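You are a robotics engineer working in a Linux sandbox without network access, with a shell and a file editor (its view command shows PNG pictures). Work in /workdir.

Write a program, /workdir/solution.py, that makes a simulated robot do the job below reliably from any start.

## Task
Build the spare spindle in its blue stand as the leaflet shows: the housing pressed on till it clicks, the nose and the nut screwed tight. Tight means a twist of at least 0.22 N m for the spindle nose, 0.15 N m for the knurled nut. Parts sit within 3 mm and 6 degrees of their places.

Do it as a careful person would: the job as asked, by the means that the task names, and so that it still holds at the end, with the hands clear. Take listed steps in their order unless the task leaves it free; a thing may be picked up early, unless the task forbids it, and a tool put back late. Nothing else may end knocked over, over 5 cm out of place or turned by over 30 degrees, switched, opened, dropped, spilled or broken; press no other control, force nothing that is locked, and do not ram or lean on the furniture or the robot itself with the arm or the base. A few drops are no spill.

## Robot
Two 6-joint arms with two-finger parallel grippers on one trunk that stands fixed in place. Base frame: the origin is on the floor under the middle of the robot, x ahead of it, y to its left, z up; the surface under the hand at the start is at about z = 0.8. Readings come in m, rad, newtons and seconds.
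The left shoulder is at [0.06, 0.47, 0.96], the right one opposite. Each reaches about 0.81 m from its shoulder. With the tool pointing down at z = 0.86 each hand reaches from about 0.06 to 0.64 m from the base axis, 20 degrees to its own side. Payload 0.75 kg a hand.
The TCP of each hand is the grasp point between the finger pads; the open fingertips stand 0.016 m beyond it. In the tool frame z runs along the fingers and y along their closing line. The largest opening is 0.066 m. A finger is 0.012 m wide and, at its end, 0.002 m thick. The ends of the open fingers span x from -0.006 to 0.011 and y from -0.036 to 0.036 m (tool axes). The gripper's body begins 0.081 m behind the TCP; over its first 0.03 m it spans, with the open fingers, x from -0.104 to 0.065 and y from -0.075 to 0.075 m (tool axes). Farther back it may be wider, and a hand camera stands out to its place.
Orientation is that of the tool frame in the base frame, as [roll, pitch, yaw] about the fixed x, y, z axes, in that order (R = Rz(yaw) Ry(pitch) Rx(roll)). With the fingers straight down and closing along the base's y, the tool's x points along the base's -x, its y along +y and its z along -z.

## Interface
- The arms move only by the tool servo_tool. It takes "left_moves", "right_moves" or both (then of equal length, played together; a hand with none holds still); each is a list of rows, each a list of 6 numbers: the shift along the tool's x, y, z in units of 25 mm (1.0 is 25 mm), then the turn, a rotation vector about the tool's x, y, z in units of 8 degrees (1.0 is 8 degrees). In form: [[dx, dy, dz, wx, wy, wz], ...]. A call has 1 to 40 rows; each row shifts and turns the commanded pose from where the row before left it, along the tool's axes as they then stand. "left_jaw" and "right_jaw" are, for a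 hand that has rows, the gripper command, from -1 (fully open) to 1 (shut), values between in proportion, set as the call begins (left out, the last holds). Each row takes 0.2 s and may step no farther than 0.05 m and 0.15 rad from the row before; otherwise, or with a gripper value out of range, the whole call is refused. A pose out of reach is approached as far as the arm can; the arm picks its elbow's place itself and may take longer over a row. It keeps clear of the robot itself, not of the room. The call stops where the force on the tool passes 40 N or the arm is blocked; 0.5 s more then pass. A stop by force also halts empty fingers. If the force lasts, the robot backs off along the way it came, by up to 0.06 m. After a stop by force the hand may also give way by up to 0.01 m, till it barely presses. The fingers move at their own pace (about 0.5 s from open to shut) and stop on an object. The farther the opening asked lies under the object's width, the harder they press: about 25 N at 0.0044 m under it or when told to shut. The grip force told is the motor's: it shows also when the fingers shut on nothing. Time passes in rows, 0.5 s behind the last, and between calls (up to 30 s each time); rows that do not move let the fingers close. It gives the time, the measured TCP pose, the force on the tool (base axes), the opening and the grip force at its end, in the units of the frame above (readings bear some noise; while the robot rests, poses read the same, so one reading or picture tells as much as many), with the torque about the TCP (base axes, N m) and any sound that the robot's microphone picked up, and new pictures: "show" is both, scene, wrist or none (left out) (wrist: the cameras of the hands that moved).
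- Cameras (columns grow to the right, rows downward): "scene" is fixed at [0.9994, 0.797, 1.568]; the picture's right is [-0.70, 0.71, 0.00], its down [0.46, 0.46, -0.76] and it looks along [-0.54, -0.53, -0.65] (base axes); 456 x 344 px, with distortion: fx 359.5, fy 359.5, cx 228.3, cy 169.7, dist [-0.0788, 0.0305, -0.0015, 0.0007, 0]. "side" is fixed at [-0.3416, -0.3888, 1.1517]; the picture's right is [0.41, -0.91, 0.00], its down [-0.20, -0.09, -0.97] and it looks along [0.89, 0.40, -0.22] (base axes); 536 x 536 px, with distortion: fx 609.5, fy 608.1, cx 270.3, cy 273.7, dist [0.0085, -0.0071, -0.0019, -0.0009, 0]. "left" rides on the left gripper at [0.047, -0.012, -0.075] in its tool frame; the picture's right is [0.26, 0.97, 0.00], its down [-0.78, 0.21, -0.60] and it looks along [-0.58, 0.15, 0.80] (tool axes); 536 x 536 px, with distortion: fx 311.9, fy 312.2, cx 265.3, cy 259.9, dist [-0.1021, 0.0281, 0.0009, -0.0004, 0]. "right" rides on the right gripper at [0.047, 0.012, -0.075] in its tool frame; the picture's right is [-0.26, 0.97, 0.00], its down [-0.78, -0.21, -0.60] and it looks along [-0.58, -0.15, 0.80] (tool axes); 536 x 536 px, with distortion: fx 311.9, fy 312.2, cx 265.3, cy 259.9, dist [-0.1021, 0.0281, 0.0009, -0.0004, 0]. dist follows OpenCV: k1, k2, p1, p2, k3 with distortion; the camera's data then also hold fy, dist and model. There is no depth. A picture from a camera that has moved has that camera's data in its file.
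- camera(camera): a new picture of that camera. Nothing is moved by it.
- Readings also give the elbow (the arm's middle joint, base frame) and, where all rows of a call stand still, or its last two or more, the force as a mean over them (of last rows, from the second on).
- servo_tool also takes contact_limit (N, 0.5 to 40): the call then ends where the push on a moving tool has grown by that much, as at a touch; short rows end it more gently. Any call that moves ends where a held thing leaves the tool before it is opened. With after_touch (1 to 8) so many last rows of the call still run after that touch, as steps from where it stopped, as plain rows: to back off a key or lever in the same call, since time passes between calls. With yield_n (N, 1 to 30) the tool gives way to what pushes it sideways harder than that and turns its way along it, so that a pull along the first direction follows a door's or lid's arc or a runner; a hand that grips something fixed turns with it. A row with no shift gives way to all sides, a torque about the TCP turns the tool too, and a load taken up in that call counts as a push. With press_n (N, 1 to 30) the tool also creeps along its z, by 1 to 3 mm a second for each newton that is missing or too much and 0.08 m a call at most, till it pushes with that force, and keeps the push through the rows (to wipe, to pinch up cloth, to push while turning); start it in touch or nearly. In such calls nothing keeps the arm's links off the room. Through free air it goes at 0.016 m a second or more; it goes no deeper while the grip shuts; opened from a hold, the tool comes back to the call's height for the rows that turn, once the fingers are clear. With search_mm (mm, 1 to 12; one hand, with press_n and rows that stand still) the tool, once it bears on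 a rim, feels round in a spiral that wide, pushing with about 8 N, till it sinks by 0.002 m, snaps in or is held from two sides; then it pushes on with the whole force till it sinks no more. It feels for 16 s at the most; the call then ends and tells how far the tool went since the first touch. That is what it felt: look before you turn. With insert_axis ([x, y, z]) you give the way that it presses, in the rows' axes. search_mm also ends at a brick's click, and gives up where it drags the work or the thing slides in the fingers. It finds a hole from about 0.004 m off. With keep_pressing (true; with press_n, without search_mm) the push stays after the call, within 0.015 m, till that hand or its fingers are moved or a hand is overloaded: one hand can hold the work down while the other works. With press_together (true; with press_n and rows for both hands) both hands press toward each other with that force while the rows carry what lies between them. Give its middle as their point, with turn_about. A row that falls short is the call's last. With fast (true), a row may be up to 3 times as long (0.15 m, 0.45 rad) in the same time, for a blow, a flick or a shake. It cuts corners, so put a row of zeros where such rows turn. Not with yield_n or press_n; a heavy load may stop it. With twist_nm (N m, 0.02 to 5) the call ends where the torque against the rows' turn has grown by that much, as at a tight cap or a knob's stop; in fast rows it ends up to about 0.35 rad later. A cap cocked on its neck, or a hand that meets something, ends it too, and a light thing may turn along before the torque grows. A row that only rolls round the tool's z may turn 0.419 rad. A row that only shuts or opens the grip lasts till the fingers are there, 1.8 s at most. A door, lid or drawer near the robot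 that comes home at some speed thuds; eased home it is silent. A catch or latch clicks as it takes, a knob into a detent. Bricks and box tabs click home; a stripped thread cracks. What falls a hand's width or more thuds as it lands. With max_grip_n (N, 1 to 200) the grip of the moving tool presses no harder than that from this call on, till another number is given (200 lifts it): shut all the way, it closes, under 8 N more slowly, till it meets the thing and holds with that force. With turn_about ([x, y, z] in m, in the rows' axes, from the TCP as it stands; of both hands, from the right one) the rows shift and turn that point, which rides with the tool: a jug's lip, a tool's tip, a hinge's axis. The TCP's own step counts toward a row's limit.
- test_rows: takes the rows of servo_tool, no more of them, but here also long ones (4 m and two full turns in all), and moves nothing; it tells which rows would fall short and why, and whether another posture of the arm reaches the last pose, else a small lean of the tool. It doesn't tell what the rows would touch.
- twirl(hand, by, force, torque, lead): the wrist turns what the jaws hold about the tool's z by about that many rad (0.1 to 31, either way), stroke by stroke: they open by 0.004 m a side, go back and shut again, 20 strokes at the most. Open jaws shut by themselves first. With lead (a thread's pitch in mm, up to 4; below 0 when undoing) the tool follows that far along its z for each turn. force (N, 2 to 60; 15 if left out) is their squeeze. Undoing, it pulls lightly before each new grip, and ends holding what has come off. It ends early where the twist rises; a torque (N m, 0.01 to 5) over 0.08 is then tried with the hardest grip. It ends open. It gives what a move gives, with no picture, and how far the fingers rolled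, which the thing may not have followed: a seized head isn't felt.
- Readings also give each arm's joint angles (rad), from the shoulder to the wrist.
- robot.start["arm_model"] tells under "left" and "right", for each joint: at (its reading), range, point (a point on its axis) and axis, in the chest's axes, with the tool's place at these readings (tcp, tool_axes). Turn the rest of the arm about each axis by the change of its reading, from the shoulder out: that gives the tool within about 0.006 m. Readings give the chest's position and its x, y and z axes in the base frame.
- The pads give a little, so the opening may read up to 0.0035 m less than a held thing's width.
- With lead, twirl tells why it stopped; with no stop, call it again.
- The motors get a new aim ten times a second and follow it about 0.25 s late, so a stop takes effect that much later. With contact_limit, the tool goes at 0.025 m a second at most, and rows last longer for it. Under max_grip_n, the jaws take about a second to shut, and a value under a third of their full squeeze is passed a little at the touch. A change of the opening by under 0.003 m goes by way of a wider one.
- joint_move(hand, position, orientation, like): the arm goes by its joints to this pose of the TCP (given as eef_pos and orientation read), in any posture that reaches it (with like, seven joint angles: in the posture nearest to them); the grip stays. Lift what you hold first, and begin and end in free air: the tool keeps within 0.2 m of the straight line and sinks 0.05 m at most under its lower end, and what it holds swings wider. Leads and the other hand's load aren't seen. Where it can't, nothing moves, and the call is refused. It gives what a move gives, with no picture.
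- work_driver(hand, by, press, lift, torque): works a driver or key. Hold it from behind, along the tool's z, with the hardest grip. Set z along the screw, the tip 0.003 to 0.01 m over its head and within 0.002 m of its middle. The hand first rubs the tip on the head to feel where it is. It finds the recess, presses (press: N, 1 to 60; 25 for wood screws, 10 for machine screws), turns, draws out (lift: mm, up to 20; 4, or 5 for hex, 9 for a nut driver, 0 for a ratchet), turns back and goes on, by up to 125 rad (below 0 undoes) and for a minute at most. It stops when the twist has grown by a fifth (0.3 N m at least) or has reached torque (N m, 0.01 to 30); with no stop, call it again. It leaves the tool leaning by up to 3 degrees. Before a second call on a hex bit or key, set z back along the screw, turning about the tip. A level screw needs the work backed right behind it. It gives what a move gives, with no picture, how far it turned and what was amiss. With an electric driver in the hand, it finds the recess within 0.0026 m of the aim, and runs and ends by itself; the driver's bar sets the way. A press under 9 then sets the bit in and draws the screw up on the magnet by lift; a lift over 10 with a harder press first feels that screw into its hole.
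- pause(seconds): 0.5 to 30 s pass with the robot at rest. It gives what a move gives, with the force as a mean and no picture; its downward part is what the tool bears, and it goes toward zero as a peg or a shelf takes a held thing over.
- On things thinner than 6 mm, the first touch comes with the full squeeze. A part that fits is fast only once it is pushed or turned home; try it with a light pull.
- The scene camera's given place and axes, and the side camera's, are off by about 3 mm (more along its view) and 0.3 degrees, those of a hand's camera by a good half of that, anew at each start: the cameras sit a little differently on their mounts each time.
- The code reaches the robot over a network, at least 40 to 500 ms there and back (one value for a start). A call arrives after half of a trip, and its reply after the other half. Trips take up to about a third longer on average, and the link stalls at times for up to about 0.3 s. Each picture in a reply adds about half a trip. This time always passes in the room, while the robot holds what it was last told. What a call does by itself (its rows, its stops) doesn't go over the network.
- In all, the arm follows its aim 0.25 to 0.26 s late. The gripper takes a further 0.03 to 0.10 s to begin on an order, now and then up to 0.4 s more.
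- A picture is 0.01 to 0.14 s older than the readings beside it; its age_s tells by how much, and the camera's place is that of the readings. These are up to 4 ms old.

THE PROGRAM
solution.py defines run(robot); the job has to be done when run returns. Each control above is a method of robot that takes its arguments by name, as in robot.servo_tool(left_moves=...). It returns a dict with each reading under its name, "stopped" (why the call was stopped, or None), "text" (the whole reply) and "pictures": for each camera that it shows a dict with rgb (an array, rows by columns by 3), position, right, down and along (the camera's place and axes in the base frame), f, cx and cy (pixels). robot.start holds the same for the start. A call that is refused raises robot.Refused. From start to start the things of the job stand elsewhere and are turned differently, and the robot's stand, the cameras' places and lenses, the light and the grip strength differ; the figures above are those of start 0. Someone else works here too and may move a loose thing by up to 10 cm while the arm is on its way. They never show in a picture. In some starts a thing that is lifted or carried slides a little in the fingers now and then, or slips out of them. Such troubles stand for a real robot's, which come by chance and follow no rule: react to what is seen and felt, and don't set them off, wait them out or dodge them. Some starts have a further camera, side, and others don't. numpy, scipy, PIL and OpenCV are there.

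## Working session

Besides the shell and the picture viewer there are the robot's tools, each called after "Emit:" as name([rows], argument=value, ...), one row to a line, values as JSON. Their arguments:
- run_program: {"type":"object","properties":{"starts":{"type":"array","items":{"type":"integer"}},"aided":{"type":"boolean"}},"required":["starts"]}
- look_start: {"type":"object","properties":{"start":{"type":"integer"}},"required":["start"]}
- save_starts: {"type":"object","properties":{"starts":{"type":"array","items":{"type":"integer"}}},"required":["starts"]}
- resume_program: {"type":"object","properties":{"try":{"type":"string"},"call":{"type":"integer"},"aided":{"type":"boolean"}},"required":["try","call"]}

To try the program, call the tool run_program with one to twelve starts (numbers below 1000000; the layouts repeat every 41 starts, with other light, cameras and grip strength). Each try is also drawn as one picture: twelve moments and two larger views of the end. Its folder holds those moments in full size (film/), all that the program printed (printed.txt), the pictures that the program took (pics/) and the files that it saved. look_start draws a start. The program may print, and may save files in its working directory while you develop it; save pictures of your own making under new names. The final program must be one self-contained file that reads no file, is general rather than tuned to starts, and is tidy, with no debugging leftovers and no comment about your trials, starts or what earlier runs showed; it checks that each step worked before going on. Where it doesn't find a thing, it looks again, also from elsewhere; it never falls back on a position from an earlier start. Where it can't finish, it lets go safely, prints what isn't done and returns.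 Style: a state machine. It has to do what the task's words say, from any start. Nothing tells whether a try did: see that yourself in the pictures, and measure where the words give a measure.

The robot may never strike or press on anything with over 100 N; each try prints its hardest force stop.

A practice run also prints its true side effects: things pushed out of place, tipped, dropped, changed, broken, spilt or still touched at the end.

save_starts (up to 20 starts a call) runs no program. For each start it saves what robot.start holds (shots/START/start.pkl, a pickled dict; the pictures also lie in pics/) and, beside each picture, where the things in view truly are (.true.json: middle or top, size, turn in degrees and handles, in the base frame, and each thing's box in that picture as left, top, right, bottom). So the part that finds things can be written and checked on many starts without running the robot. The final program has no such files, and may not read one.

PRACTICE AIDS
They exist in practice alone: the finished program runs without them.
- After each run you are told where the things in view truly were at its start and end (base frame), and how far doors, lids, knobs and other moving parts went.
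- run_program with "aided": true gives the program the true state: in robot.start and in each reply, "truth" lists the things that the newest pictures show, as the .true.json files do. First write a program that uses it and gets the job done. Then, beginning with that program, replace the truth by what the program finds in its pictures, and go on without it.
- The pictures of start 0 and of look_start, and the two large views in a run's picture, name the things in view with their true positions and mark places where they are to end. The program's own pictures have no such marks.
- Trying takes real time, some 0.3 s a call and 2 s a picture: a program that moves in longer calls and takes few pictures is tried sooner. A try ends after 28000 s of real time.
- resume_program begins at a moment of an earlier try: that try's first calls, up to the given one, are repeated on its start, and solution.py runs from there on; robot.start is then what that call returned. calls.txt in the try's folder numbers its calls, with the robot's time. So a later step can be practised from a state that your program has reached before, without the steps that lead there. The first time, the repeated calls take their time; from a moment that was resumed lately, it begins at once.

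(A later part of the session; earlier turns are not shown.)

View /workdir/v/a.png

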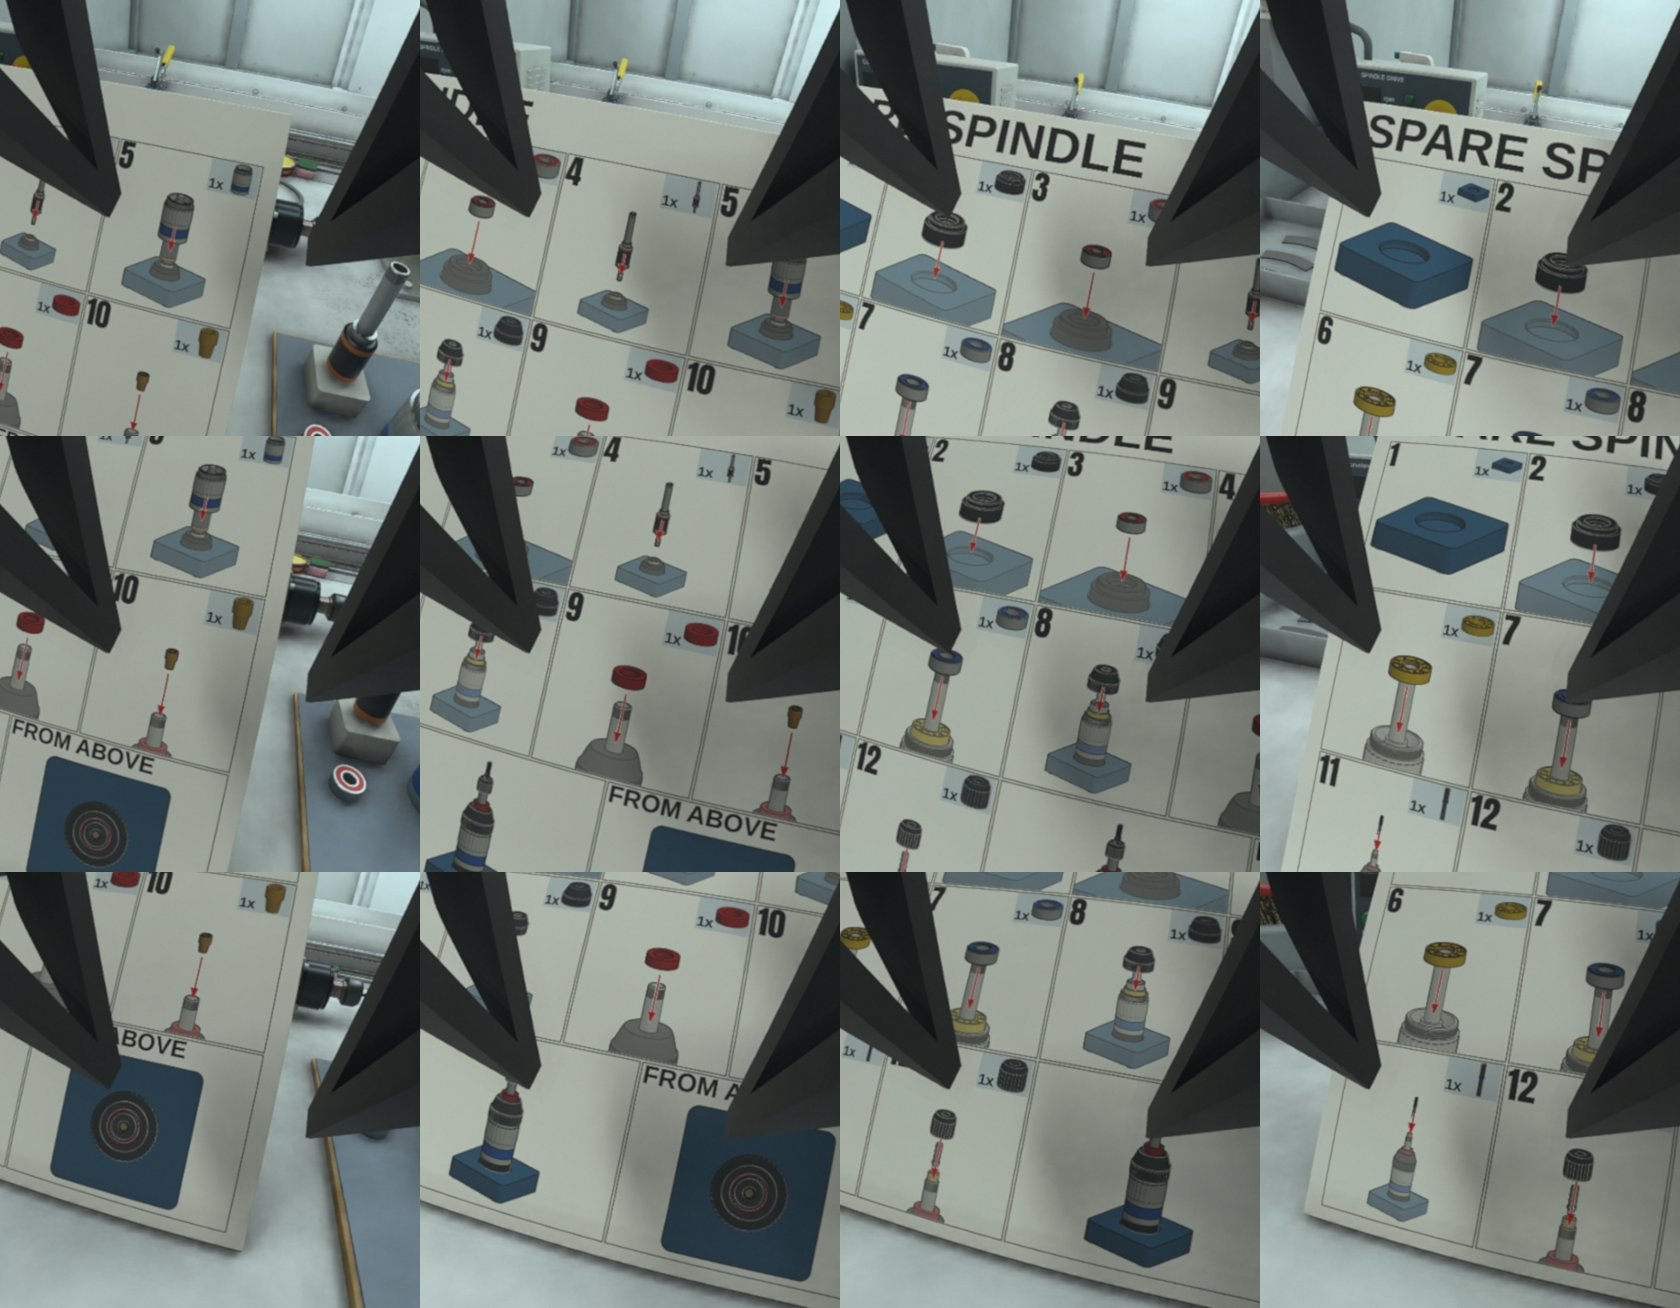

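```bash
cd /workdir; df -h . /tmp | cat; cat > dev/logw.py <<'E'
"""Development wrapper: logs every call and reply."""
import pickle, cv2, numpy as np, time, os
class Log:
    def __init__(s, robot, path='log.pkl'):
        s._r=robot; s.Refused=robot.Refused; s.start=robot.start; s.n=0; s._f=open(path,'wb'); s.tag=''
        s._put('start',{},robot.start,0)
    def _put(s,name,kw,r,dt):
        q=dict(r)
        if 'pictures' in q and q['pictures']:
            q['pictures']={c:{**p,'rgb':cv2.imencode('.png',np.ascontiguousarray(p['rgb']))[1]} for c,p in q['pictures'].items()}
        pickle.dump(dict(n=s.n,name=name,kw=kw,r=q,dt=dt,tag=s.tag),s._f); s._f.flush()
    def __getattr__(s,name):
        f=getattr(s._r,name)
        def g(**kw):
            t=time.time(); s.n+=1
            try: r=f(**kw)
            except s.Refused as e:
                s._put(name,kw,{'refused':str(e)},time.time()-t); raise
            s._put(name,kw,r,time.time()-t); return r
        return g
def load(path,decode=True):
    out=[]
    with open(path,'rb') as f:
        while True:
            try: e=pickle.load(f)
            except EOFError: break
            if decode:
                for p in (e['r'].get('pictures') or {}).values(): p['rgb']=cv2.imdecode(p['rgb'],1)
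            out.append(e)
    return out
E
cat > solution.py <<'E'
import sys; sys.path.insert(0,'/workdir/dev')
import numpy as np, time
from logw import Log
from scipy.spatial.transform import Rotation as Rot
np.set_printoptions(precision=4,suppress=True,linewidth=160)
def pose(r,h):
    T=np.eye(4); T[:3,:3]=Rot.from_euler('xyz',r[h+'_orientation']).as_matrix(); T[:3,3]=r[h+'_eef_pos']; return T
def rows(A,B,n):
    out=[]; rv=Rot.from_matrix(A[:3,:3].T@B[:3,:3]).as_rotvec()/n; R=A[:3,:3]; d=(B[:3,3]-A[:3,3])/n
    for i in range(n):
        out.append([*(R.T@d/0.025),*(rv/np.radians(8))]); R=R@Rot.from_rotvec(rv).as_matrix()
    return [[float(x) for x in r] for r in out]
def run(robot):
    robot=Log(robot)
    h='right'
    def show(t,r,C):
        M=pose(r,h); print(t,r['time_s'],'err mm',(M[:3,3]-C[:3,3])*1000,'deg',np.degrees(Rot.from_matrix(M[:3,:3]@C[:3,:3].T).as_rotvec()).round(2),'F',r[h+'_force'],r[h+'_torque'],r['stopped'],np.array(r[h+'_joint angles']))
    C=pose(robot.start,h)
    for i in range(3):
        r=robot.servo_tool(right_moves=[[0]*6]); show('still',r,C)
    print(r['text'])
    d=np.array([0.335,0.46,0]); d/=np.linalg.norm(d); th=np.radians(35)
    z=d*np.sin(th)+np.array([0,0,-np.cos(th)]); y=np.cross([0,0,1],d); x=np.cross(y,z)
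    B=np.eye(4); B[:3,:3]=np.c_[x,y,z]; B[:3,3]=[0.395,-0.03,1.0]
    r=robot.servo_tool(left_moves=[[0,1,-0.3,0,0,0]]*4)
    print(robot.test_rows(right_moves=rows(C,B,1)))
    r=robot.servo_tool(right_moves=rows(C,B,10)); C=B; show('go',r,C)
    for i in range(2):
        r=robot.servo_tool(right_moves=[[0]*6]); show('still',r,C)
    for ax in range(3):
        for s in [1]*8+[-1]*16+[1]*8:
            B=C.copy(); B[:3,3]+=0.001*s*[d,y,np.array([0,0,1])][ax]
            r=robot.servo_tool(right_moves=rows(C,B,1)); C=B
            M=pose(r,h); F=np.array([d,y,[0,0,1]])
            print(ax,s,'cmd',(F@(C[:3,3]-[0.395,-0.03,1.0])*1000).round(1),'meas',(F@(M[:3,3]-[0.395,-0.03,1.0])*1000).round(1),np.degrees(F@Rot.from_matrix(M[:3,:3]@C[:3,:3].T).as_rotvec()).round(2),(F@r[h+'_force']).round(1),np.array(r[h+'_joint angles']))
E
```

```text
Filesystem      Size  Used Avail Use% Mounted on
/dev/vda        252G  1.6G   80G   2% /
/dev/vda        252G  1.6G   80G   2% /
```

Emit:
run_program(starts=[1], aided=true)

```text
start 1: the program ran to its end; ended at 86 s after 104 calls; force stops 0; side effects: none; picture: runs/006_start1/film.png
truly, at the start (base frame, m): rear cover middle [0.294, -0.126, 0.823], turned 50.0 degrees; small bearing middle [0.42, 0.235, 0.816], turned 82.0 degrees; rotor middle [0.475, 0.215, 0.89], turned -90.0 degrees; cooling fan middle [0.31, 0.171, 0.815], turned 92.0 degrees; large bearing middle [0.282, 0.015, 0.816], turned 177.0 degrees; dust ring middle [0.285, -0.266, 0.814], turned -29.0 degrees; brass collet middle [0.357, -0.306, 0.806], turned -49.0 degrees; long trimming burr middle [0.485, -0.23, 0.835], turned -90.0 degrees; motor housing middle [0.425, 0.156, 0.847], turned 11.0 degrees; spindle nose middle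 [0.397, -0.149, 0.828], turned -118.0 degrees; knurled nut middle [0.392, 0.077, 0.821], turned 30.0 degrees; spindle build stand middle [0.395, -0.01, 0.826], turned -90.0 degrees; spindle kit board middle [0.4, -0.01, 0.82], turned -90.0 degrees; spindle leaflet middle [0.4, 0.532, 0.933], turned -90.0 degrees; toggle clamp lever middle [0.629, -0.097, 0.917], turned to -0.0 degrees (shut 0.0, open 62.0); black router burr middle [0.69, 0.181, 0.85], turned 0.0 degrees
truly, at the end (base frame, m): rear cover middle [0.294, -0.126, 0.823], turned 50.0 degrees; small bearing middle [0.42, 0.235, 0.816], turned 82.0 degrees; rotor middle [0.475, 0.215, 0.89], turned -90.0 degrees; cooling fan middle [0.31, 0.171, 0.815], turned 92.0 degrees; large bearing middle [0.282, 0.015, 0.816], turned 177.0 degrees; dust ring middle [0.285, -0.266, 0.814], turned -29.0 degrees; brass collet middle [0.357, -0.306, 0.806], turned -49.0 degrees; long trimming burr middle [0.485, -0.23, 0.835], turned -90.0 degrees; motor housing middle [0.425, 0.156, 0.847], turned 11.0 degrees; spindle nose middle [0.397, -0.149, 0.828], turned -118.0 degrees; knurled nut middle [0.392, 0.077, 0.821], turned 30.0 degrees; spindle build stand middle [0.395, -0.01, 0.826], turned -90.0 degrees; spindle kit board middle [0.4, -0.01, 0.82], turned -90.0 degrees; toggle clamp lever middle [0.629, -0.097, 0.917], turned to -0.0 degrees (shut 0.0, open 62.0); spindle leaflet middle [0.4, 0.532, 0.933], turned -90.0 degrees; toggle clamp arm middle [0.768, -0.097, 0.916], turned to 0.0 degrees (shut -1.0, open 100.0)
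truly, parts that move: toggle clamp lever turns from 0 (shut) to 62 (open) degrees: -0 at the start, -0 to -0 on the way, -0 at the end; toggle clamp arm turns from -1 (shut) to 100 (open) degrees: 0 at the start, 0 to 0 on the way, 0 at the end
4  0.     1.477  0.03   0.756 -0.044]
2 -1 cmd [0. 0. 2.] meas [0.7 0.  2.3] [0.22 0.16 0.11] [ 1.5 -0.2  0.2] [ 0.913  0.304  0.     1.478  0.03   0.754 -0.044]
2 -1 cmd [0. 0. 1.] meas [0.4 0.  0.7] [0.22 0.16 0.11] [ 2.9 -0.5  1.4] [ 0.913  0.304  0.     1.482  0.03   0.75  -0.044]
2 -1 cmd [ 0.  0. -0.] meas [0.2 0.  0.5] [0.22 0.16 0.11] [1.3 0.1 1.1] [ 0.913  0.304  0.     1.482  0.03   0.75  -0.044]
2 -1 cmd [ 0.  0. -1.] meas [ 0.6 -0.   0.6] [ 0.17 -0.01  0.07] [ 2.  -0.2  1.6] [ 0.913  0.304  0.     1.484  0.03   0.747 -0.044]
2 -1 cmd [ 0.  0. -2.] meas [ 0.2  0.  -0.9] [0.17 0.11 0.07] [ 2.4 -0.4  1.8] [ 0.913  0.304  0.     1.487  0.03   0.744 -0.044]
2 -1 cmd [ 0.  0. -3.] meas [ 0.6  0.1 -0.9] [ 0.17 -0.01  0.07] [2.3 0.3 2.1] [ 0.913  0.304  0.     1.489  0.03   0.74  -0.044]
2 -1 cmd [ 0.  0. -4.] meas [ 0.5 -0.  -1.2] [ 0.17 -0.01  0.07] [ 1.4 -0.1  1.6] [ 0.913  0.304  0.     1.489  0.03   0.738 -0.044]
2 -1 cmd [ 0.  0. -5.] meas [ 0.7  0.2 -1.8] [ 0.17 -0.07  0.07] [2.6 0.7 2. ] [ 0.913  0.304  0.     1.492  0.03   0.733 -0.044]
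2 -1 cmd [ 0.  0. -6.] meas [ 0.1 -0.  -3. ] [ 0.17 -0.07  0.07] [ 2.1 -0.2  0.7] [ 0.913  0.304  0.     1.496  0.03   0.731 -0.044]
2 -1 cmd [ 0.  0. -7.] meas [ 0.5 -0.  -3.4] [ 0.12 -0.18  0.04] [1.4 0.1 1.7] [ 0.913  0.304  0.     1.497  0.03   0.726 -0.044]
2 -1 cmd [ 0.  0. -8.] meas [-0.1  0.1 -5.4] [ 0.17 -0.12  0.02] [ 2.3 -0.4  2.1] [ 0.913  0.304  0.     1.504  0.03   0.721 -0.045]
2 1 cmd [ 0.  0. -7.] meas [-0.1  0.1 -5.6] [ 0.17 -0.12  0.07] [0.7 0.1 0.7] [ 0.913  0.304  0.     1.504  0.03   0.721 -0.044]
2 1 cmd [ 0.  0. -6.] meas [-0.1  0.  -5.8] [ 0.17 -0.07 -0.04] [-1.   0.2  1.3] [ 0.913  0.304  0.     1.506  0.03   0.721 -0.044]
2 1 cmd [ 0.  0. -5.] meas [-0.4  0.1 -6.1] [ 0.17 -0.01  0.02] [-2.  -0.3 -0.2] [ 0.913  0.304  0.     1.506  0.03   0.723 -0.044]
2 1 cmd [ 0.  0. -4.] meas [-0.8  0.1 -6.4] [0.17 0.22 0.07] [-3.4 -0.1 -2.1] [ 0.913  0.304  0.     1.504  0.03   0.726 -0.044]
2 1 cmd [ 0.  0. -3.] meas [-1.   0.  -6.4] [0.17 0.28 0.07] [-3.4  0.9 -1.9] [ 0.913  0.304  0.     1.504  0.03   0.728 -0.044]
2 1 cmd [ 0.  0. -2.] meas [-1.4  0.2 -6.6] [0.17 0.39 0.07] [-4.8  0.2 -1.7] [ 0.913  0.304  0.     1.504  0.03   0.731 -0.044]
2 1 cmd [ 0.  0. -1.] meas [-1.3  0.3 -5.5] [0.17 0.39 0.07] [-3.5  0.4 -2. ] [ 0.913  0.304  0.     1.501  0.03   0.735 -0.044]
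2 1 cmd [ 0.  0. -0.] meas [-1.5  0.3 -5.4] [0.17 0.51 0.07] [-2.8 -0.9 -1.9] [ 0.913  0.304  0.     1.499  0.03   0.737 -0.044]
```

```bash
cd /workdir; cut -c1-260 runs/006_start1/printed.txt | head -110; python3 - <<'E'
import sys; sys.path.insert(0,'dev')
from logw import *
L=load('runs/006_start1/log.pkl')
print([round(e['dt'],2) for e in L])
print(L[0]['r']['truth'][:3]); print(L[1]['r'].keys()); print(L[5]['r'])
E
```

```text
still 0.9 err mm [0.  0.1 0. ] deg [-0.   -0.11  0.  ] F [-0.9, -0.4, -1.4] [0.04, 0.0, 0.04] None [1.04  0.148 0.    1.211 0.002 1.794 1.038]
still 1.7 err mm [0.  0.1 0.1] deg [ 0.   -0.11  0.13] F [-1.0, -0.8, -0.9] [0.05, -0.03, -0.01] None [1.04  0.148 0.    1.211 0.002 1.794 1.038]
still 2.5 err mm [0.  0.2 0.1] deg [ 0.   -0.11  0.13] F [0.1, -1.1, 0.4] [0.05, 0.02, 0.04] None [1.04  0.148 0.    1.211 0.002 1.794 1.038]
time_s: 2.5
left_eef_pos: [0.318, 0.1573, 1.0333]
left_orientation: [3.133, -0.009, 3.142]
left_force: [-1.2, 0.0, 0.0]
left_mean force: [-0.23, 0.01, -0.18]
left_torque: [-0.03, -0.09, 0.0]
left_gripper_width: 0.0659
left_grip_force: 0.0
left_joint angles: [0.881, 0.166, 0.0, 1.449, 0.002, 1.539, 0.88]
left_elbow: [0.1255, 0.3874, 1.2458]
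right_eef_pos: [0.2592, -0.1297, 1.1116]
right_orientation: [-3.133, -0.005, -3.14]
right_force: [0.1, -1.1, 0.4]
right_mean force: [-0.52, -1.41, -0.98]
right_torque: [0.05, 0.02, 0.04]
right_gripper_width: 0.066
right_grip_force: 0.1
right_joint angles: [1.04, 0.148, 0.0, 1.211, 0.002, 1.794, 1.038]
right_elbow: [0.1094, -0.3815, 1.2479]
right joints allow a turn about the tool's z of: [1.92, -4.014]
chest position: [0.0001, -0.0001, 0.96]
chest axes: [[1.0, 0.0, 0.0], [0.0, 1.0, 0.0], [0.0, 0.0, 1.0]]
{'stopped': None, 'text': 'every row is in reach', 'every row is in reach': '', 'truth': [{'name': 'rear cover', 'centre': [0.294, -0.126, 0.823], 'size': [0.052, 0.052, 0.026], 'yaw': 50.0, 'tilt': 0, 'foot_top_z': [0.81, 0.836]}, {'name': 'small bearing', 'c
go 6.7 err mm [-1.3 -0.7  7.2] deg [ 0.56 -0.32  0.01] F [0.3, 0.3, 1.3] [-0.1, 0.05, 0.01] None [ 0.915  0.286  0.     1.491  0.026  0.745 -0.04 ]
still 7.5 err mm [-0.8 -0.2  4.9] deg [ 0.48 -0.14  0.08] F [-1.1, -0.9, 0.9] [-0.02, -0.03, 0.01] None [ 0.915  0.291  0.     1.491  0.028  0.742 -0.044]
still 8.3 err mm [-0.8 -0.2  4.7] deg [ 0.48 -0.14  0.08] F [-1.0, -1.0, 0.0] [-0.03, -0.06, -0.02] None [ 0.915  0.291  0.     1.491  0.028  0.742 -0.044]
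0 1 cmd [ 1. -0.  0.] meas [-0.8  0.6  4. ] [ 0.17 -0.41  0.08] [-2.6  0.5 -0.4] [ 0.915  0.291  0.     1.491  0.028  0.742 -0.044]
0 1 cmd [ 2. -0.  0.] meas [-0.6  0.6  2.3] [ 0.17 -0.24  0.07] [-5.1 -0.3 -1.3] [ 0.915  0.295  0.     1.491  0.028  0.742 -0.044]
0 1 cmd [ 3. -0.  0.] meas [0.4 0.4 2.1] [ 0.17 -0.12  0.07] [-5.3 -0.7 -0.7] [ 0.915  0.3    0.     1.485  0.028  0.745 -0.044]
0 1 cmd [ 4. -0.  0.] meas [1.3 0.4 1.5] [ 0.17 -0.12  0.07] [-5.6  0.2 -0.9] [ 0.915  0.304  0.     1.482  0.028  0.745 -0.044]
0 1 cmd [ 5. -0.  0.] meas [2.2 0.4 2.1] [ 0.17 -0.12  0.07] [-5.2  0.3 -1.3] [ 0.915  0.305  0.     1.475  0.028  0.749 -0.044]
0 1 cmd [ 6. -0.  0.] meas [3.2 0.6 2.3] [ 0.17 -0.12  0.07] [-5.4 -0.6 -1.5] [ 0.915  0.309  0.     1.47   0.028  0.75  -0.044]
0 1 cmd [ 7. -0.  0.] meas [4.3 0.5 2.5] [ 0.17 -0.18  0.07] [-5.6  0.  -1. ] [ 0.915  0.312  0.     1.464  0.028  0.752 -0.044]
0 1 cmd [ 8. -0.  0.] meas [5.6 0.4 2.5] [ 0.17 -0.18  0.07] [-5.1  0.2 -1.1] [ 0.915  0.316  0.     1.459  0.028  0.754 -0.044]
0 -1 cmd [ 7. -0.  0.] meas [5.8 0.5 2.6] [ 0.17 -0.18  0.07] [-3.3 -0.4 -0.6] [ 0.915  0.318  0.     1.457  0.028  0.754 -0.044]
0 -1 cmd [ 6. -0.  0.] meas [5.8 0.5 2.6] [ 0.17 -0.18  0.07] [-0.7 -0.9 -0.3] [ 0.915  0.318  0.     1.457  0.028  0.754 -0.044]
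0 -1 cmd [ 5. -0.  0.] meas [5.7 0.5 2.4] [ 0.17 -0.18  0.07] [ 2.3 -0.6  1.3] [ 0.915  0.318  0.     1.457  0.028  0.754 -0.044]
0 -1 cmd [ 4. -0.  0.] meas [4.6 0.7 0.1] [0.17 0.05 0.07] [2.9 0.3 1.8] [ 0.915  0.318  0.     1.463  0.028  0.754 -0.044]
0 -1 cmd [ 3. -0.  0.] meas [ 4.4  0.7 -0.3] [0.17 0.22 0.07] [3.  0.5 1.4] [ 0.915  0.318  0.     1.464  0.028  0.754 -0.044]
0 -1 cmd [ 2. -0.  0.] meas [ 3.   0.6 -3. ] [0.17 0.51 0.07] [3.4 0.6 1.4] [ 0.915  0.318  0.     1.471  0.028  0.752 -0.044]
0 -1 cmd [ 1. -0.  0.] meas [ 1.9  0.8 -5.5] [0.26 0.74 0.14] [4.  1.1 0.7] [ 0.915  0.318  0.     1.48   0.028  0.749 -0.044]
0 -1 cmd [0. 0. 0.] meas [ 1.1  0.8 -7.4] [0.26 0.91 0.14] [ 5.  -0.6  1.8] [ 0.915  0.316  0.     1.484  0.028  0.747 -0.044]
0 -1 cmd [-1.  0.  0.] meas [ 0.8  0.8 -7.6] [0.26 0.97 0.14] [ 4.3 -1.   0.9] [ 0.915  0.316  0.     1.485  0.028  0.747 -0.044]
0 -1 cmd [-2.  0.  0.] meas [-0.2  0.7 -9.4] [0.26 1.2  0.14] [3.9 0.6 1.2] [ 0.915  0.316  0.     1.491  0.028  0.745 -0.044]
0 -1 cmd [-3.  0.  0.] meas [ -1.4   0.7 -11.1] [0.27 1.42 0.14] [ 6.3 -0.6  0.6] [ 0.915  0.316  0.     1.496  0.028  0.745 -0.044]
0 -1 cmd [-4.  0.  0.] meas [ -2.6   0.8 -13.1] [0.27 1.6  0.14] [ 7.  -0.4  0.8] [ 0.915  0.316  0.     1.501  0.028  0.744 -0.044]
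0 -1 cmd [-5.  0.  0.] meas [ -3.6   0.9 -13.4] [0.27 1.6  0.14] [6.8 0.  1. ] [ 0.915  0.312  0.     1.506  0.028  0.742 -0.044]
0 -1 cmd [-6.  0.  0.] meas [ -4.3   0.8 -13.5] [0.27 1.6  0.14] [ 6.1 -0.5  0.3] [ 0.915  0.309  0.     1.511  0.028  0.738 -0.044]
0 -1 cmd [-7.  0.  0.] meas [ -5.3   0.8 -13.8] [0.27 1.6  0.14] [ 6.8 -0.6  0.8] [ 0.915  0.307  0.     1.517  0.028  0.737 -0.044]
0 -1 cmd [-8.  0.  0.] meas [ -6.1   0.7 -13.6] [0.27 1.6  0.14] [ 5.9 -1.1  0. ] [ 0.915  0.304  0.     1.52   0.028  0.735 -0.044]
0 1 cmd [-7.  0.  0.] meas [ -6.2   0.8 -13.5] [0.27 1.6  0.14] [ 3.   0.7 -0.8] [ 0.915  0.304  0.     1.522  0.028  0.735 -0.044]
0 1 cmd [-6.  0.  0.] meas [ -6.1   0.7 -13.3] [0.27 1.6  0.14] [ 1.   0.1 -1.3] [ 0.915  0.304  0.     1.52   0.028  0.735 -0.044]
0 1 cmd [-5.  0.  0.] meas [ -5.9   0.9 -12.7] [0.26 1.48 0.19] [-1.4 -0.4 -2.4] [ 0.915  0.304  0.     1.52   0.028  0.735 -0.044]
0 1 cmd [-4.  0.  0.] meas [ -5.7   0.9 -12.2] [0.22 1.42 0.1 ] [-1.3  0.2 -3.4] [ 0.915  0.302  0.     1.518  0.028  0.735 -0.044]
0 1 cmd [-3.  0.  0.] meas [-4.3  0.7 -9.5] [0.26 1.08 0.14] [-2.4 -0.  -2.3] [ 0.915  0.302  0.     1.511  0.028  0.737 -0.044]
0 1 cmd [-2.  0.  0.] meas [-4.   0.7 -8.8] [0.26 1.02 0.14] [-2.7  0.4 -1.4] [ 0.915  0.302  0.     1.51   0.028  0.737 -0.044]
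0 1 cmd [-1.  0.  0.] meas [-2.5  0.5 -6.5] [0.17 0.74 0.07] [-2.8 -0.6 -2.7] [ 0.915  0.302  0.     1.504  0.028  0.738 -0.044]
0 1 cmd [0. 0. 0.] meas [-1.6  0.7 -4.6] [0.17 0.51 0.07] [-4.3 -0.  -2.2] [ 0.915  0.302  0.     1.499  0.028  0.738 -0.044]
1 1 cmd [-0.  1.  0.] meas [-1.5  0.9 -4.1] [0.22 0.51 0.05] [-4.4 -0.5 -2. ] [ 0.915  0.302  0.     1.497  0.028  0.74  -0.042]
1 1 cmd [-0.  2.  0.] meas [-1.5  0.7 -4. ] [0.22 0.51 0.05] [-3.   0.2 -1.7] [ 0.915  0.302  0.     1.497  0.028  0.74  -0.042]
1 1 cmd [-0.  3.  0.] meas [-1.4  2.2 -3.7] [0.26 0.39 0.02] [-3.3  0.8 -0.8] [ 0.918  0.302  0.     1.496  0.026  0.74  -0.037]
1 1 cmd [-0.  4.  0.] meas [-1.4  3.2 -3.4] [0.26 0.39 0.02] [-4.1 -0.1 -1.5] [ 0.92   0.302  0.     1.496  0.023  0.74  -0.033]
1 1 cmd [-0.  5.  0.] meas [-1.1  4.2 -3.3] [0.26 0.39 0.02] [-0.8  0.3 -0.4] [ 0.923  0.302  0.     1.496  0.021  0.74  -0.03 ]
1 1 cmd [-0.  6.  0.] meas [-1.   5.2 -3. ] [0.26 0.39 0.02] [-1.2 -0.2 -0.7] [ 0.925  0.302  0.     1.496  0.019  0.74  -0.026]
1 1 cmd [-0.  7.  0.] meas [-0.9  6.2 -3. ] [ 0.17  0.39 -0.04] [-2.5 -0.2 -1.7] [ 0.927  0.302  0.     1.494  0.016  0.74  -0.023]
1 1 cmd [-0.  8.  0.] meas [-0.9  7.2 -3.1] [ 0.17  0.39 -0.04] [-1.4 -0.   0.6] [ 0.929  0.302  0.     1.494  0.014  0.742 -0.019]
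1 -1 cmd [-0.  7.  0.] meas [-0.8  7.5 -3. ] [0.17 0.39 0.07] [-1.6 -0.  -0.7] [ 0.93   0.302  0.     1.494  0.014  0.742 -0.019]
1 -1 cmd [-0.  6.  0.] meas [-0.7  7.4 -2.9] [0.07 0.28 0.12] [-2.3  0.7 -1. ] [ 0.93   0.302  0.     1.494  0.014  0.742 -0.021]
1 -1 cmd [-0.  5.  0.] meas [-0.7  6.7 -2.8] [0.07 0.28 0.12] [-1.9  0.1 -0.5] [ 0.929  0.302  0.     1.494  0.016  0.742 -0.024]
1 -1 cmd [-0.  4.  0.] meas [-0.5  6.3 -2.4] [0.07 0.28 0.12] [-1.9  0.4 -0.6] [ 0.929  0.302  0.     1.492  0.016  0.742 -0.024]
1 -1 cmd [-0.  3.  0.] meas [-0.7  5.3 -2.6] [0.07 0.28 0.12] [-1.4  0.6 -1.7] [ 0.925  0.304  0.     1.492  0.017  0.742 -0.028]
1 -1 cmd [-0.  2.  0.] meas [-0.5  4.2 -2.4] [0.17 0.28 0.19] [-0.3  0.4 -0.4] [ 0.923  0.304  0.     1.492  0.021  0.742 -0.031]
1 -1 cmd [-0.  1.  0.] meas [-0.5  2.9 -2.6] [0.17 0.28 0.19] [-0.2 -0.2  0. ] [ 0.92   0.304  0.     1.492  0.024  0.742 -0.037]
1 -1 cmd [0. 0. 0.] meas [-0.6  2.3 -2.6] [0.17 0.28 0.19] [1.1 0.5 0.7] [ 0.918  0.304  0.     1.492  0.024  0.742 -0.04 ]
1 -1 cmd [ 0. -1.  0.] meas [-0.6  1.5 -2.5] [0.17 0.28 0.19] [-0.1  0.   0.1] [ 0.916  0.304  0.     1.492  0.026  0.742 -0.042]
1 -1 cmd [ 0. -2.  0.] meas [-0.6 -0.3 -2.5] [0.07 0.28 0.12] [-0.1  0.3 -0.1] [ 0.913  0.304  0.     1.492  0.03   0.742 -0.047]
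1 -1 cmd [ 0. -3.  0.] meas [-0.6 -1.1 -2.3] [0.07 0.28 0.12] [-0.4 -0.1 -1. ] [ 0.911  0.304  0.     1.492  0.031  0.742 -0.051]
1 -1 cmd [ 0. -4.  0.] meas [-0.6 -1.9 -2.3] [0.07 0.28 0.12] [ 0.1  0.7 -0.4] [ 0.909  0.304  0.     1.492  0.031  0.742 -0.052]
1 -1 cmd [ 0. -5.  0.] meas [-0.6 -3.2 -2.4] [0.07 0.28 0.12] [-0.1 -0.3 -0.7] [ 0.906  0.304  0.     1.492  0.035  0.742 -0.056]
1 -1 cmd [ 0. -6.  0.] meas [-0.8 -4.5 -2.5] [0.07 0.28 0.12] [-0.6 -0.2  0.6] [ 0.902  0.304  0.     1.492  0.037  0.742 -0.059]
1 -1 cmd [ 0. -7.  0.] meas [-0.6 -5.6 -2.3] [0.17 0.28 0.19] [0.4 0.9 0.4] [ 0.901  0.304  0.     1.492  0.038  0.744 -0.063]
1 -1 cmd [ 0. -8.  0.] meas [-0.8 -6.6 -2.4] [0.17 0.28 0.19] [0.2 0.7 0.2] [ 0.899  0.304  0.     1.492  0.04   0.744 -0.066]
1 1 cmd [ 0. -7.  0.] meas [-0.7 -6.7 -2.4] [0.17 0.28 0.19] [-2.7 -0.  -0.6] [ 0.899  0.304  0.     1.491  0.04   0.744 -0.066]
1 1 cmd [ 0. -6.  0.] meas [-0.7 -6.7 -2.3] [0.17 0.28 0.07] [ 1.  -0.5  0.1] [ 0.897  0.304  0.     1.491  0.04   0.744 -0.066]
1 1 cmd [ 0. -5.  0.] meas [-0.6 -5.9 -2.3] [0.26 0.28 0.02] [-2.4  0.5 -1.1] [ 0.899  0.304  0.     1.491  0.04   0.744 -0.063]
1 1 cmd [ 0. -4.  0.] meas [-0.6 -5.3 -2.3] [0.26 0.28 0.02] [-1.4 -0.9  0.6] [ 0.901  0.304  0.     1.491  0.038  0.744 -0.059]
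1 1 cmd [ 0. -3.  0.] meas [-0.6 -3.4 -2.2] [ 0.17  0.28 -0.04] [-1.5 -0.3 -0.8] [ 0.906  0.304  0.     1.491  0.035  0.744 -0.054]
1 1 cmd [ 0. -2.  0.] meas [-0.4 -2.7 -2.2] [ 0.17  0.28 -0.04] [ 0.6 -0.   1.2] [ 0.908  0.304  0.     1.491  0.033  0.744 -0.052]
1 1 cmd [ 0. -1.  0.] meas [-0.4 -1.9 -2.3] [ 0.17  0.28 -0.04] [1.7 0.2 0. ] [ 0.909  0.304  0.     1.491  0.033  0.744 -0.051]
1 1 cmd [0. 0. 0.] meas [-0.6 -0.8 -2.3] [0.26 0.28 0.02] [-1.5 -0.2 -0.4] [ 0.911  0.304  0.     1.491  0.031  0.744 -0.047]
2 1 cmd [0. 0. 1.] meas [-0.5 -0.7 -2.2] [0.17 0.28 0.07] [-2.3  0.2 -0.2] [ 0.911  0.304  0.     1.491  0.031  0.744 -0.047]
2 1 cmd [0. 0. 2.] meas [-0.6 -0.7 -2.3] [0.17 0.28 0.07] [-0.7 -0.6 -0.9] [ 0.911  0.304  0.     1.491  0.03   0.744 -0.047]
2 1 cmd [0. 0. 3.] meas [-1.2 -0.6 -2.5] [0.26 0.51 0.02] [-2.9  0.  -2.2] [ 0.911  0.304  0.     1.491  0.03   0.749 -0.047]
2 1 cmd [0. 0. 4.] meas [-1.2 -0.5 -2.2] [0.26 0.62 0.02] [-3.1 -0.4 -0.7] [ 0.911  0.304  0.     1.489  0.03   0.749 -0.045]
2 1 cmd [0. 0. 5.] meas [-1.5 -0.5 -2.1] [0.26 0.68 0.08] [-2.7  0.1 -2.2] [ 0.911  0.304  0.     1.489  0.03   0.754 -0.045]
2 1 cmd [0. 0. 6.] meas [-1.2 -0.6 -0.8] [0.26 0.68 0.08] [-1.9 -0.8 -1.3] [ 0.911  0.304  0.     1.484  0.03   0.756 -0.045]
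2 1 cmd [0. 0. 7.] meas [-1.4 -0.6 -0.7] [0.26 0.79 0.08] [-2.9 -0.1 -1.4] [ 0.911  0.304  0.     1.482  0.03   0.759 -0.045]
2 1 cmd [0. 0. 8.] meas [-0.9 -0.1  1.1] [0.26 0.68 0.08] [-2.6  0.3 -2.5] [ 0.913  0.304  0.     1.477  0.03   0.764 -0.044]
2 -1 cmd [0. 0. 7.] meas [-0.8 -0.1  1.4] [0.26 0.68 0.08] [-0.1 -0.3 -0.6] [ 0.913  0.304  0.     1.477  0.03   0.764 -0.044]
2 -1 cmd [0. 0. 6.] meas [-0.7 -0.   1.5] [0.26 0.68 0.08] [-0.3 -0.8  0.7] [ 0.913  0.304  0.     1.477  0.03   0.764 -0.044]
2 -1 cmd [0. 0. 5.] meas [-0.6  0.   1.6] [0.26 0.62 0.08] [ 0.1 -0.6  0.4] [ 0.913  0.304  0.     1.477  0.03   0.764 -0.044]
2 -1 cmd [0. 0. 4.] meas [-0.2 -0.2  2. ] [0.26 0.51 0.02] [0.8 0.3 0.6] [ 0.913  0.304  0.     1.477  0.03   0.761 -0.044]
2 -1 cmd [0. 0. 3.] meas [ 0.6 -0.   2.3] [ 0.22  0.16 -0.01] [ 2.5 -0.   2.1] [ 0.913  0.304  0.     1.477  0.03   0.756 -0.044]
2 -1 cmd [0. 0. 2.] meas [0.7 0.  2.3] [0.22 0.16 0.11] [ 1.5 -0.2  0.2] [ 0.913  0.304  0.     1.478  0.03   0.754 -0.044]
2 -1 cmd [0. 0. 1.] meas [0.4 0.  0.7] [0.22 0.16 0.11] [ 2.9 -0.5  1.4] [ 0.913  0.304  0.     1.482  0.03   0.75  -0.044]
2 -1 cmd [ 0.  0. -0.] meas [0.2 0.  0.5] [0.22 0.16 0.11] [1.3 0.1 1.1] [ 0.913  0.304  0.     1.482  0.03   0.75  -0.044]
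2 -1 cmd [ 0.  0. -1.] meas [ 0.6 -0.   0.6] [ 0.17 -0.01  0.07] [ 2.  -0.2  1.6] [ 0.913  0.304  0.     1.484  0.03   0.747 -0.044]
[0, 0.57, 0.55, 0.44, 0.84, 0.18, 1.32, 0.66, 0.48, 0.48, 0.49, 0.48, 0.42, 0.61, 0.72, 0.47, 0.46, 0.46, 0.58, 0.57, 0.56, 0.62, 0.49, 0.54, 0.49, 0.52, 0.47, 0.53, 0.59, 0.43, 0.48, 0.59, 0.46, 0.51, 0.5, 0.97, 0.48, 0.44, 0.44, 0.47, 0.5, 0.49, 1.04, 0.45, 0.56, 0.5, 0.56, 0.47, 0.53, 0.73, 0.43, 0.43, 0.45, 0.47, 0.45, 0.55, 0.76, 0.45, 0.47, 0.45, 0.44, 0.45, 0.47, 0.86, 0.52, 0.45, 0.53, 0.64, 0.46, 0.61, 0.91, 0.62, 0.59, 0.61, 0.48, 0.45, 0.5, 0.96, 0.47, 0.46, 0.45, 0.52, 0.45, 0.47, 0.75, 0.58, 0.43, 0.46, 0.5, 0.54, 0.46, 0.72, 0.44, 0.47, 0.45, 0.45, 0.48, 0.62, 0.75, 0.55, 0.56, 0.6, 0.44, 0.44, 0.44]
[{'name': 'rear cover', 'centre': [0.294, -0.126, 0.823], 'size': [0.052, 0.052, 0.026], 'yaw': 50.0, 'tilt': 0, 'foot_top_z': [0.81, 0.836]}, {'name': 'small bearing', 'centre': [0.42, 0.235, 0.816], 'size': [0.026, 0.026, 0.012], 'yaw': 82.0, 'tilt': 0, 'foot_top_z': [0.81, 0.822]}, {'name': 'rotor', 'centre': [0.475, 0.215, 0.89], 'size': [0.029, 0.029, 0.156], 'yaw': -90.0, 'tilt': 0, 'foot_top_z': [0.812, 0.968]}]
dict_keys(['stopped', 'text', 'time_s', 'left_eef_pos', 'left_orientation', 'left_force', 'left_mean force', 'left_torque', 'left_gripper_width', 'left_grip_force', 'left_joint angles', 'left_elbow', 'right_eef_pos', 'right_orientation', 'right_force', 'right_mean force', 'right_torque', 'right_gripper_width', 'right_grip_force', 'right_joint angles', 'right_elbow', "right joints allow a turn about the tool's z of", 'chest position', 'chest axes', 'truth', 'pictures'])
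{'stopped': None, 'text': 'every row is in reach', 'every row is in reach': '', 'truth': [{'name': 'rear cover', 'centre': [0.294, -0.126, 0.823], 'size': [0.052, 0.052, 0.026], 'yaw': 50.0, 'tilt': 0, 'foot_top_z': [0.81, 0.836]}, {'name': 'small bearing', 'centre': [0.42, 0.235, 0.816], 'size': [0.026, 0.026, 0.012], 'yaw': 82.0, 'tilt': 0, 'foot_top_z': [0.81, 0.822]}, {'name': 'rotor', 'centre': [0.475, 0.215, 0.89], 'size': [0.029, 0.029, 0.156], 'yaw': -90.0, 'tilt': 0, 'foot_top_z': [0.812, 0.968]}, {'name': 'cooling fan', 'centre': [0.31, 0.171, 0.815], 'size': [0.038, 0.038, 0.01], 'yaw': 92.0, 'tilt': 0, 'foot_top_z': [0.81, 0.82]}, {'name': 'large bearing', 'centre': [0.282, 0.015, 0.816], 'size': [0.032, 0.032, 0.013], 'yaw': 177.0, 'tilt': 0, 'foot_top_z': [0.81, 0.823]}, {'name': 'dust ring', 'centre': [0.285, -0.266, 0.814], 'size': [0.028, 0.027, 0.009], 'yaw': -29.0, 'tilt': 0, 'foot_top_z': [0.81, 0.819]}, {'name': 'brass collet', 'centre': [0.357, -0.306, 0.806], 'size': [0.012, 0.012, 0.018], 'yaw': -49.0, 'tilt': 90, 'foot_top_z': [0.798, 0.814]}, {'name': 'long trimming burr', 'centre': [0.485, -0.23, 0.835], 'size': [0.008, 0.008, 0.05], 'yaw': -90.0, 'tilt': 0, 'foot_top_z': [0.81, 0.86]}, {'name': 'motor housing', 'centre': [0.425, 0.156, 0.847], 'size': [0.052, 0.052, 0.075], 'yaw': 11.0, 'tilt': 0, 'foot_top_z': [0.81, 0.885]}, {'name': 'spindle nose', 'centre': [0.397, -0.149, 0.828], 'size': [0.055, 0.055, 0.036], 'yaw': -118.0, 'tilt': 0, 'foot_top_z': [0.81, 0.846]}, {'name': 'knurled nut', 'centre': [0.392, 0.077, 0.821], 'size': [0.025, 0.024, 0.022], 'yaw': 30.0, 'tilt': 0, 'foot_top_z': [0.81, 0.832]}, {'name': 'spindle build stand', 'centre': [0.395, -0.01, 0.826], 'size': [0.11, 0.11, 0.033], 'yaw': -90.0, 'tilt': 0, 'foot_top_z': [0.81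, 0.843]}, {'name': 'spindle leaflet', 'centre': [0.4, 0.532, 0.933], 'size': [0.42, 0.193, 0.265], 'yaw': -90.0, 'tilt': 0, 'foot_top_z': [0.8, 1.065]}, {'name': 'spindle kit board', 'centre': [0.4, -0.01, 0.82], 'size': [0.56, 0.26, 0.04], 'yaw': -90.0, 'tilt': 0, 'foot_top_z': [0.8, 0.84]}, {'name': 'toggle clamp lever', 'centre': [0.629, -0.097, 0.917], 'handles': [[0.603, -0.097, 0.918]], 'moves': 'turns', 'axis': [0.0, 1.0, 0.0], 'pivot': [0.68, -0.097, 0.9], 'now': -0.0, 'shut_open': [0.0, 62.0]}, {'name': 'collet nut', 'centre': [0.69, 0.208, 0.85], 'size': [0.042, 0.04, 0.024], 'yaw': 0.0, 'tilt': 90, 'foot_top_z': [0.83, 0.87]}], 'pictures': {}}
```

```bash
cd /workdir; cat > dev/kin.py <<'E'
import numpy as np
from scipy.spatial.transform import Rotation as Rot
np.set_printoptions(precision=4,suppress=True,linewidth=170)
UP=np.array([0,0,1.])
SH={'left':np.array([0.06,0.47,0.96]),'right':np.array([0.06,-0.47,0.96])}
L1,L2,L3,OFF=0.30594,0.3,0.2,0.1974
def Ry(a): c,s=np.cos(a),np.sin(a); return np.array([[c,0,s],[0,1,0],[-s,0,c]])
def Rz(a): c,s=np.cos(a),np.sin(a); return np.array([[c,-s,0],[s,c,0],[0,0,1]])
def Rx(a): c,s=np.cos(a),np.sin(a); return np.array([[1,0,0],[0,c,-s],[0,s,c]])
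def frame(R,p):
    T=np.eye(4); T[:3,:3]=R; T[:3,3]=p; return T
def fk(h,q,P=None):
    l1,l2,l3,off=P if P is not None else (L1,L2,L3,OFF)
    A=Rz(q[0]); F=A@Ry(q[1]+q[2]); R=F@Rz(q[3])@Ry(q[4])@Rz(q[5])
    return frame(R,SH[h]+l1*(A@Ry(q[1]+off))[:,2]+l2*F[:,2]+l3*R[:,2])
def ik(h,T):
    w=T[:3,3]-L3*T[:3,2]-SH[h]; d=np.linalg.norm(w)
    c=(d*d-L1*L1-L2*L2)/(2*L1*L2)
    if abs(c)>1: return None
    e=np.arccos(c); az=np.arctan2(w[1],w[0])
    s=np.arctan2(np.hypot(w[0],w[1]),w[2])-np.arctan2(L2*np.sin(e),L1+L2*np.cos(e))
    M=(Rz(az)@Ry(s+e)).T@T[:3,:3]
    return np.array([az,s-OFF,e+OFF,np.arctan2(M[1,2],M[0,2]),np.arccos(np.clip(M[2,2],-1,1)),np.arctan2(M[2,1],-M[2,0])])
def pose(r,h): return frame(Rot.from_euler('xyz',r[h+'_orientation']).as_matrix(),r[h+'_eef_pos'])
def joints(r,h):
    q=np.array(r[h+'_joint angles'])[[0,1,3,4,5,6]]
    return q*([-1,1,1,-1,1,-1] if h=='left' else 1)
def rows(A,B,n=None):
    rv=Rot.from_matrix(A[:3,:3].T@B[:3,:3]).as_rotvec(); d=B[:3,3]-A[:3,3]
    if n is None: n=int(max(1,np.ceil(np.linalg.norm(d)/0.04),np.ceil(np.linalg.norm(rv)/0.13)))
    out=[]; rv=rv/n; R=A[:3,:3]; d=d/n
    for i in range(n):
        out.append([*(R.T@d/0.025),*(rv/np.radians(8))]); R=R@Rot.from_rotvec(rv).as_matrix()
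    return [[float(x) for x in r] for r in out]
def lean(h,p,th,daz=0,spin=0):
    d=np.asarray(p)-SH[h]; az=np.arctan2(d[1],d[0])+daz
    return frame(Rz(az)@Ry(np.pi-th)@Rz(spin),p)
E
python3 - <<'E'
import sys; sys.path.insert(0,'dev')
from kin import *; from logw import load
import pickle
from scipy.optimize import least_squares
D=[]
for s in range(41):
    d=pickle.load(open(f'shots/{s}/start.pkl','rb'))
    for h in SH: D.append((h,joints(d,h),pose(d,h)))
    if s<3:
        m=d['arm_model']['left']; P=np.array(m['point']); print(np.linalg.norm(P[3]-P[1]),np.linalg.norm(P[5]-P[3]),np.linalg.norm(m['tcp']-P[5]),P[1])
for e in load('runs/006_start1/log.pkl'):
    if 'right_eef_pos' in e['r']: D.append(('right',joints(e['r'],'right'),pose(e['r'],'right')))
f=lambda P: np.concatenate([fk(h,q,P)[:3,3]-T[:3,3] for h,q,T in D])
r=least_squares(f,[L1,L2,L3,OFF]); print(r.x,np.std(r.fun),np.std(f(None)))
print(np.std([ik(h,T)-q for h,q,T in D],axis=0),np.mean([ik(h,T)-q for h,q,T in D],axis=0))
for s in range(0,41,5):
    d=pickle.load(open(f'shots/{s}/start.pkl','rb'))
    for h in SH:
        p=d['pictures'][h]; C=frame(np.c_[p['right'],p['down'],p['along']],p['position']); X=np.linalg.inv(pose(d,h))@C
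        print(h,X[:3,3],X[:3,:3].T.ravel(),p['f'],p['cx'],p['cy'],p['dist'])
E
```

```text
0.30579931327588034 0.3000921691747387 0.19971747544969617 [0.06 0.47 0.  ]
0.3058739936640577 0.29999943333279816 0.1997146714690736 [0.06 0.47 0.  ]
0.3058422142216473 0.3000184994296185 0.19971827657978625 [0.06 0.47 0.  ]
[0.3062 0.2994 0.1997 0.1976] 0.0003039110173162632 0.0005042786019867192
[0.0007 0.0009 0.0013 0.0014 0.0013 0.0015] [-0.0001 -0.0023  0.002   0.     -0.0005  0.0005]
left [ 0.0464 -0.0132 -0.0756] [ 0.2556  0.9667 -0.002  -0.7767  0.2042 -0.5959 -0.5756  0.1539  0.8031] 311.9 265.3 259.9 [-0.1021  0.0281  0.0009 -0.0004  0.    ]
right [ 0.0468  0.0119 -0.0761] [-0.2558  0.9667 -0.0014 -0.7763 -0.2063 -0.5956 -0.5762 -0.1513  0.8032] 311.9 265.3 259.9 [-0.1021  0.0281  0.0009 -0.0004  0.    ]
left [ 0.0478 -0.0119 -0.0754] [ 0.256   0.9667 -0.     -0.7753  0.2053 -0.5972 -0.5774  0.1529  0.8021] 311.9 265.3 259.9 [-0.1021  0.0281  0.0009 -0.0004  0.    ]
right [ 0.0474  0.0129 -0.076 ] [-0.2554  0.9668 -0.0013 -0.7765 -0.2059 -0.5957 -0.5762 -0.151   0.8032] 311.9 265.3 259.9 [-0.1021  0.0281  0.0009 -0.0004  0.    ]
left [ 0.0466 -0.0134 -0.0755] [ 0.2569  0.9664 -0.002  -0.7757  0.2049 -0.5969 -0.5765  0.1549  0.8023] 311.9 265.3 259.9 [-0.1021  0.0281  0.0009 -0.0004  0.    ]
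right [ 0.0466  0.0121 -0.0758] [-0.2562  0.9666 -0.0001 -0.7756 -0.2056 -0.5967 -0.5769 -0.1527  0.8024] 311.9 265.3 259.9 [-0.1021  0.0281  0.0009 -0.0004  0.    ]
left [ 0.048  -0.0119 -0.0754] [ 0.2567  0.9664  0.0004 -0.7759  0.2064 -0.5962 -0.5763  0.1527  0.8029] 311.9 265.3 259.9 [-0.1021  0.0281  0.0009 -0.0004  0.    ]
right [ 0.0475  0.013  -0.076 ] [-0.2551  0.9668  0.0008 -0.7759 -0.2043 -0.5967 -0.5768 -0.1529  0.8024] 311.9 265.3 259.9 [-0.1021  0.0281  0.0009 -0.0004  0.    ]
left [ 0.0477 -0.0132 -0.0756] [ 0.2561  0.9666  0.0003 -0.7756  0.2058 -0.5966 -0.5768  0.1525  0.8025] 311.9 265.3 259.9 [-0.1021  0.0281  0.0009 -0.0004  0.    ]
right [ 0.0476  0.0121 -0.076 ] [-0.2547  0.967   0.0017 -0.7759 -0.2033 -0.5971 -0.5771 -0.1534  0.8022] 311.9 265.3 259.9 [-0.1021  0.0281  0.0009 -0.0004  0.    ]
left [ 0.0464 -0.0118 -0.0754] [ 0.2571  0.9663 -0.0006 -0.776   0.2061 -0.5962 -0.576   0.1539  0.8029] 311.9 265.3 259.9 [-0.1021  0.0281  0.0009 -0.0004  0.    ]
right [ 0.0466  0.0128 -0.076 ] [-0.2557  0.9667  0.0003 -0.7761 -0.2052 -0.5962 -0.5764 -0.1526  0.8028] 311.9 265.3 259.9 [-0.1021  0.0281  0.0009 -0.0004  0.    ]
left [ 0.0465 -0.0132 -0.0754] [ 0.2546  0.967  -0.0012 -0.7759  0.2036 -0.5971 -0.5772  0.153   0.8022] 311.9 265.3 259.9 [-0.1021  0.0281  0.0009 -0.0004  0.    ]
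right [ 0.047   0.012  -0.0762] [-0.2561  0.9667 -0.001  -0.7755 -0.206  -0.5968 -0.5771 -0.152   0.8024] 311.9 265.3 259.9 [-0.1021  0.0281  0.0009 -0.0004  0.    ]
left [ 0.048  -0.0119 -0.0753] [ 0.2539  0.9673  0.0004 -0.7774  0.2044 -0.5948 -0.5754  0.1507  0.8039] 311.9 265.3 259.9 [-0.1021  0.0281  0.0009 -0.0004  0.    ]
right [ 0.0476  0.013  -0.0762] [-0.2575  0.9663  0.0004 -0.7763 -0.2067 -0.5956 -0.5755 -0.1536  0.8033] 311.9 265.3 259.9 [-0.1021  0.0281  0.0009 -0.0004  0.    ]
left [ 0.0473 -0.0137 -0.0755] [ 0.2556  0.9668  0.0014 -0.776   0.2059 -0.5962 -0.5767  0.1512  0.8029] 311.9 265.3 259.9 [-0.1021  0.0281  0.0009 -0.0004  0.    ]
right [ 0.0474  0.012  -0.0761] [-0.2563  0.9666  0.0015 -0.7764 -0.2051 -0.596  -0.5758 -0.1539  0.803 ] 311.9 265.3 259.9 [-0.1021  0.0281  0.0009 -0.0004  0.    ]
```

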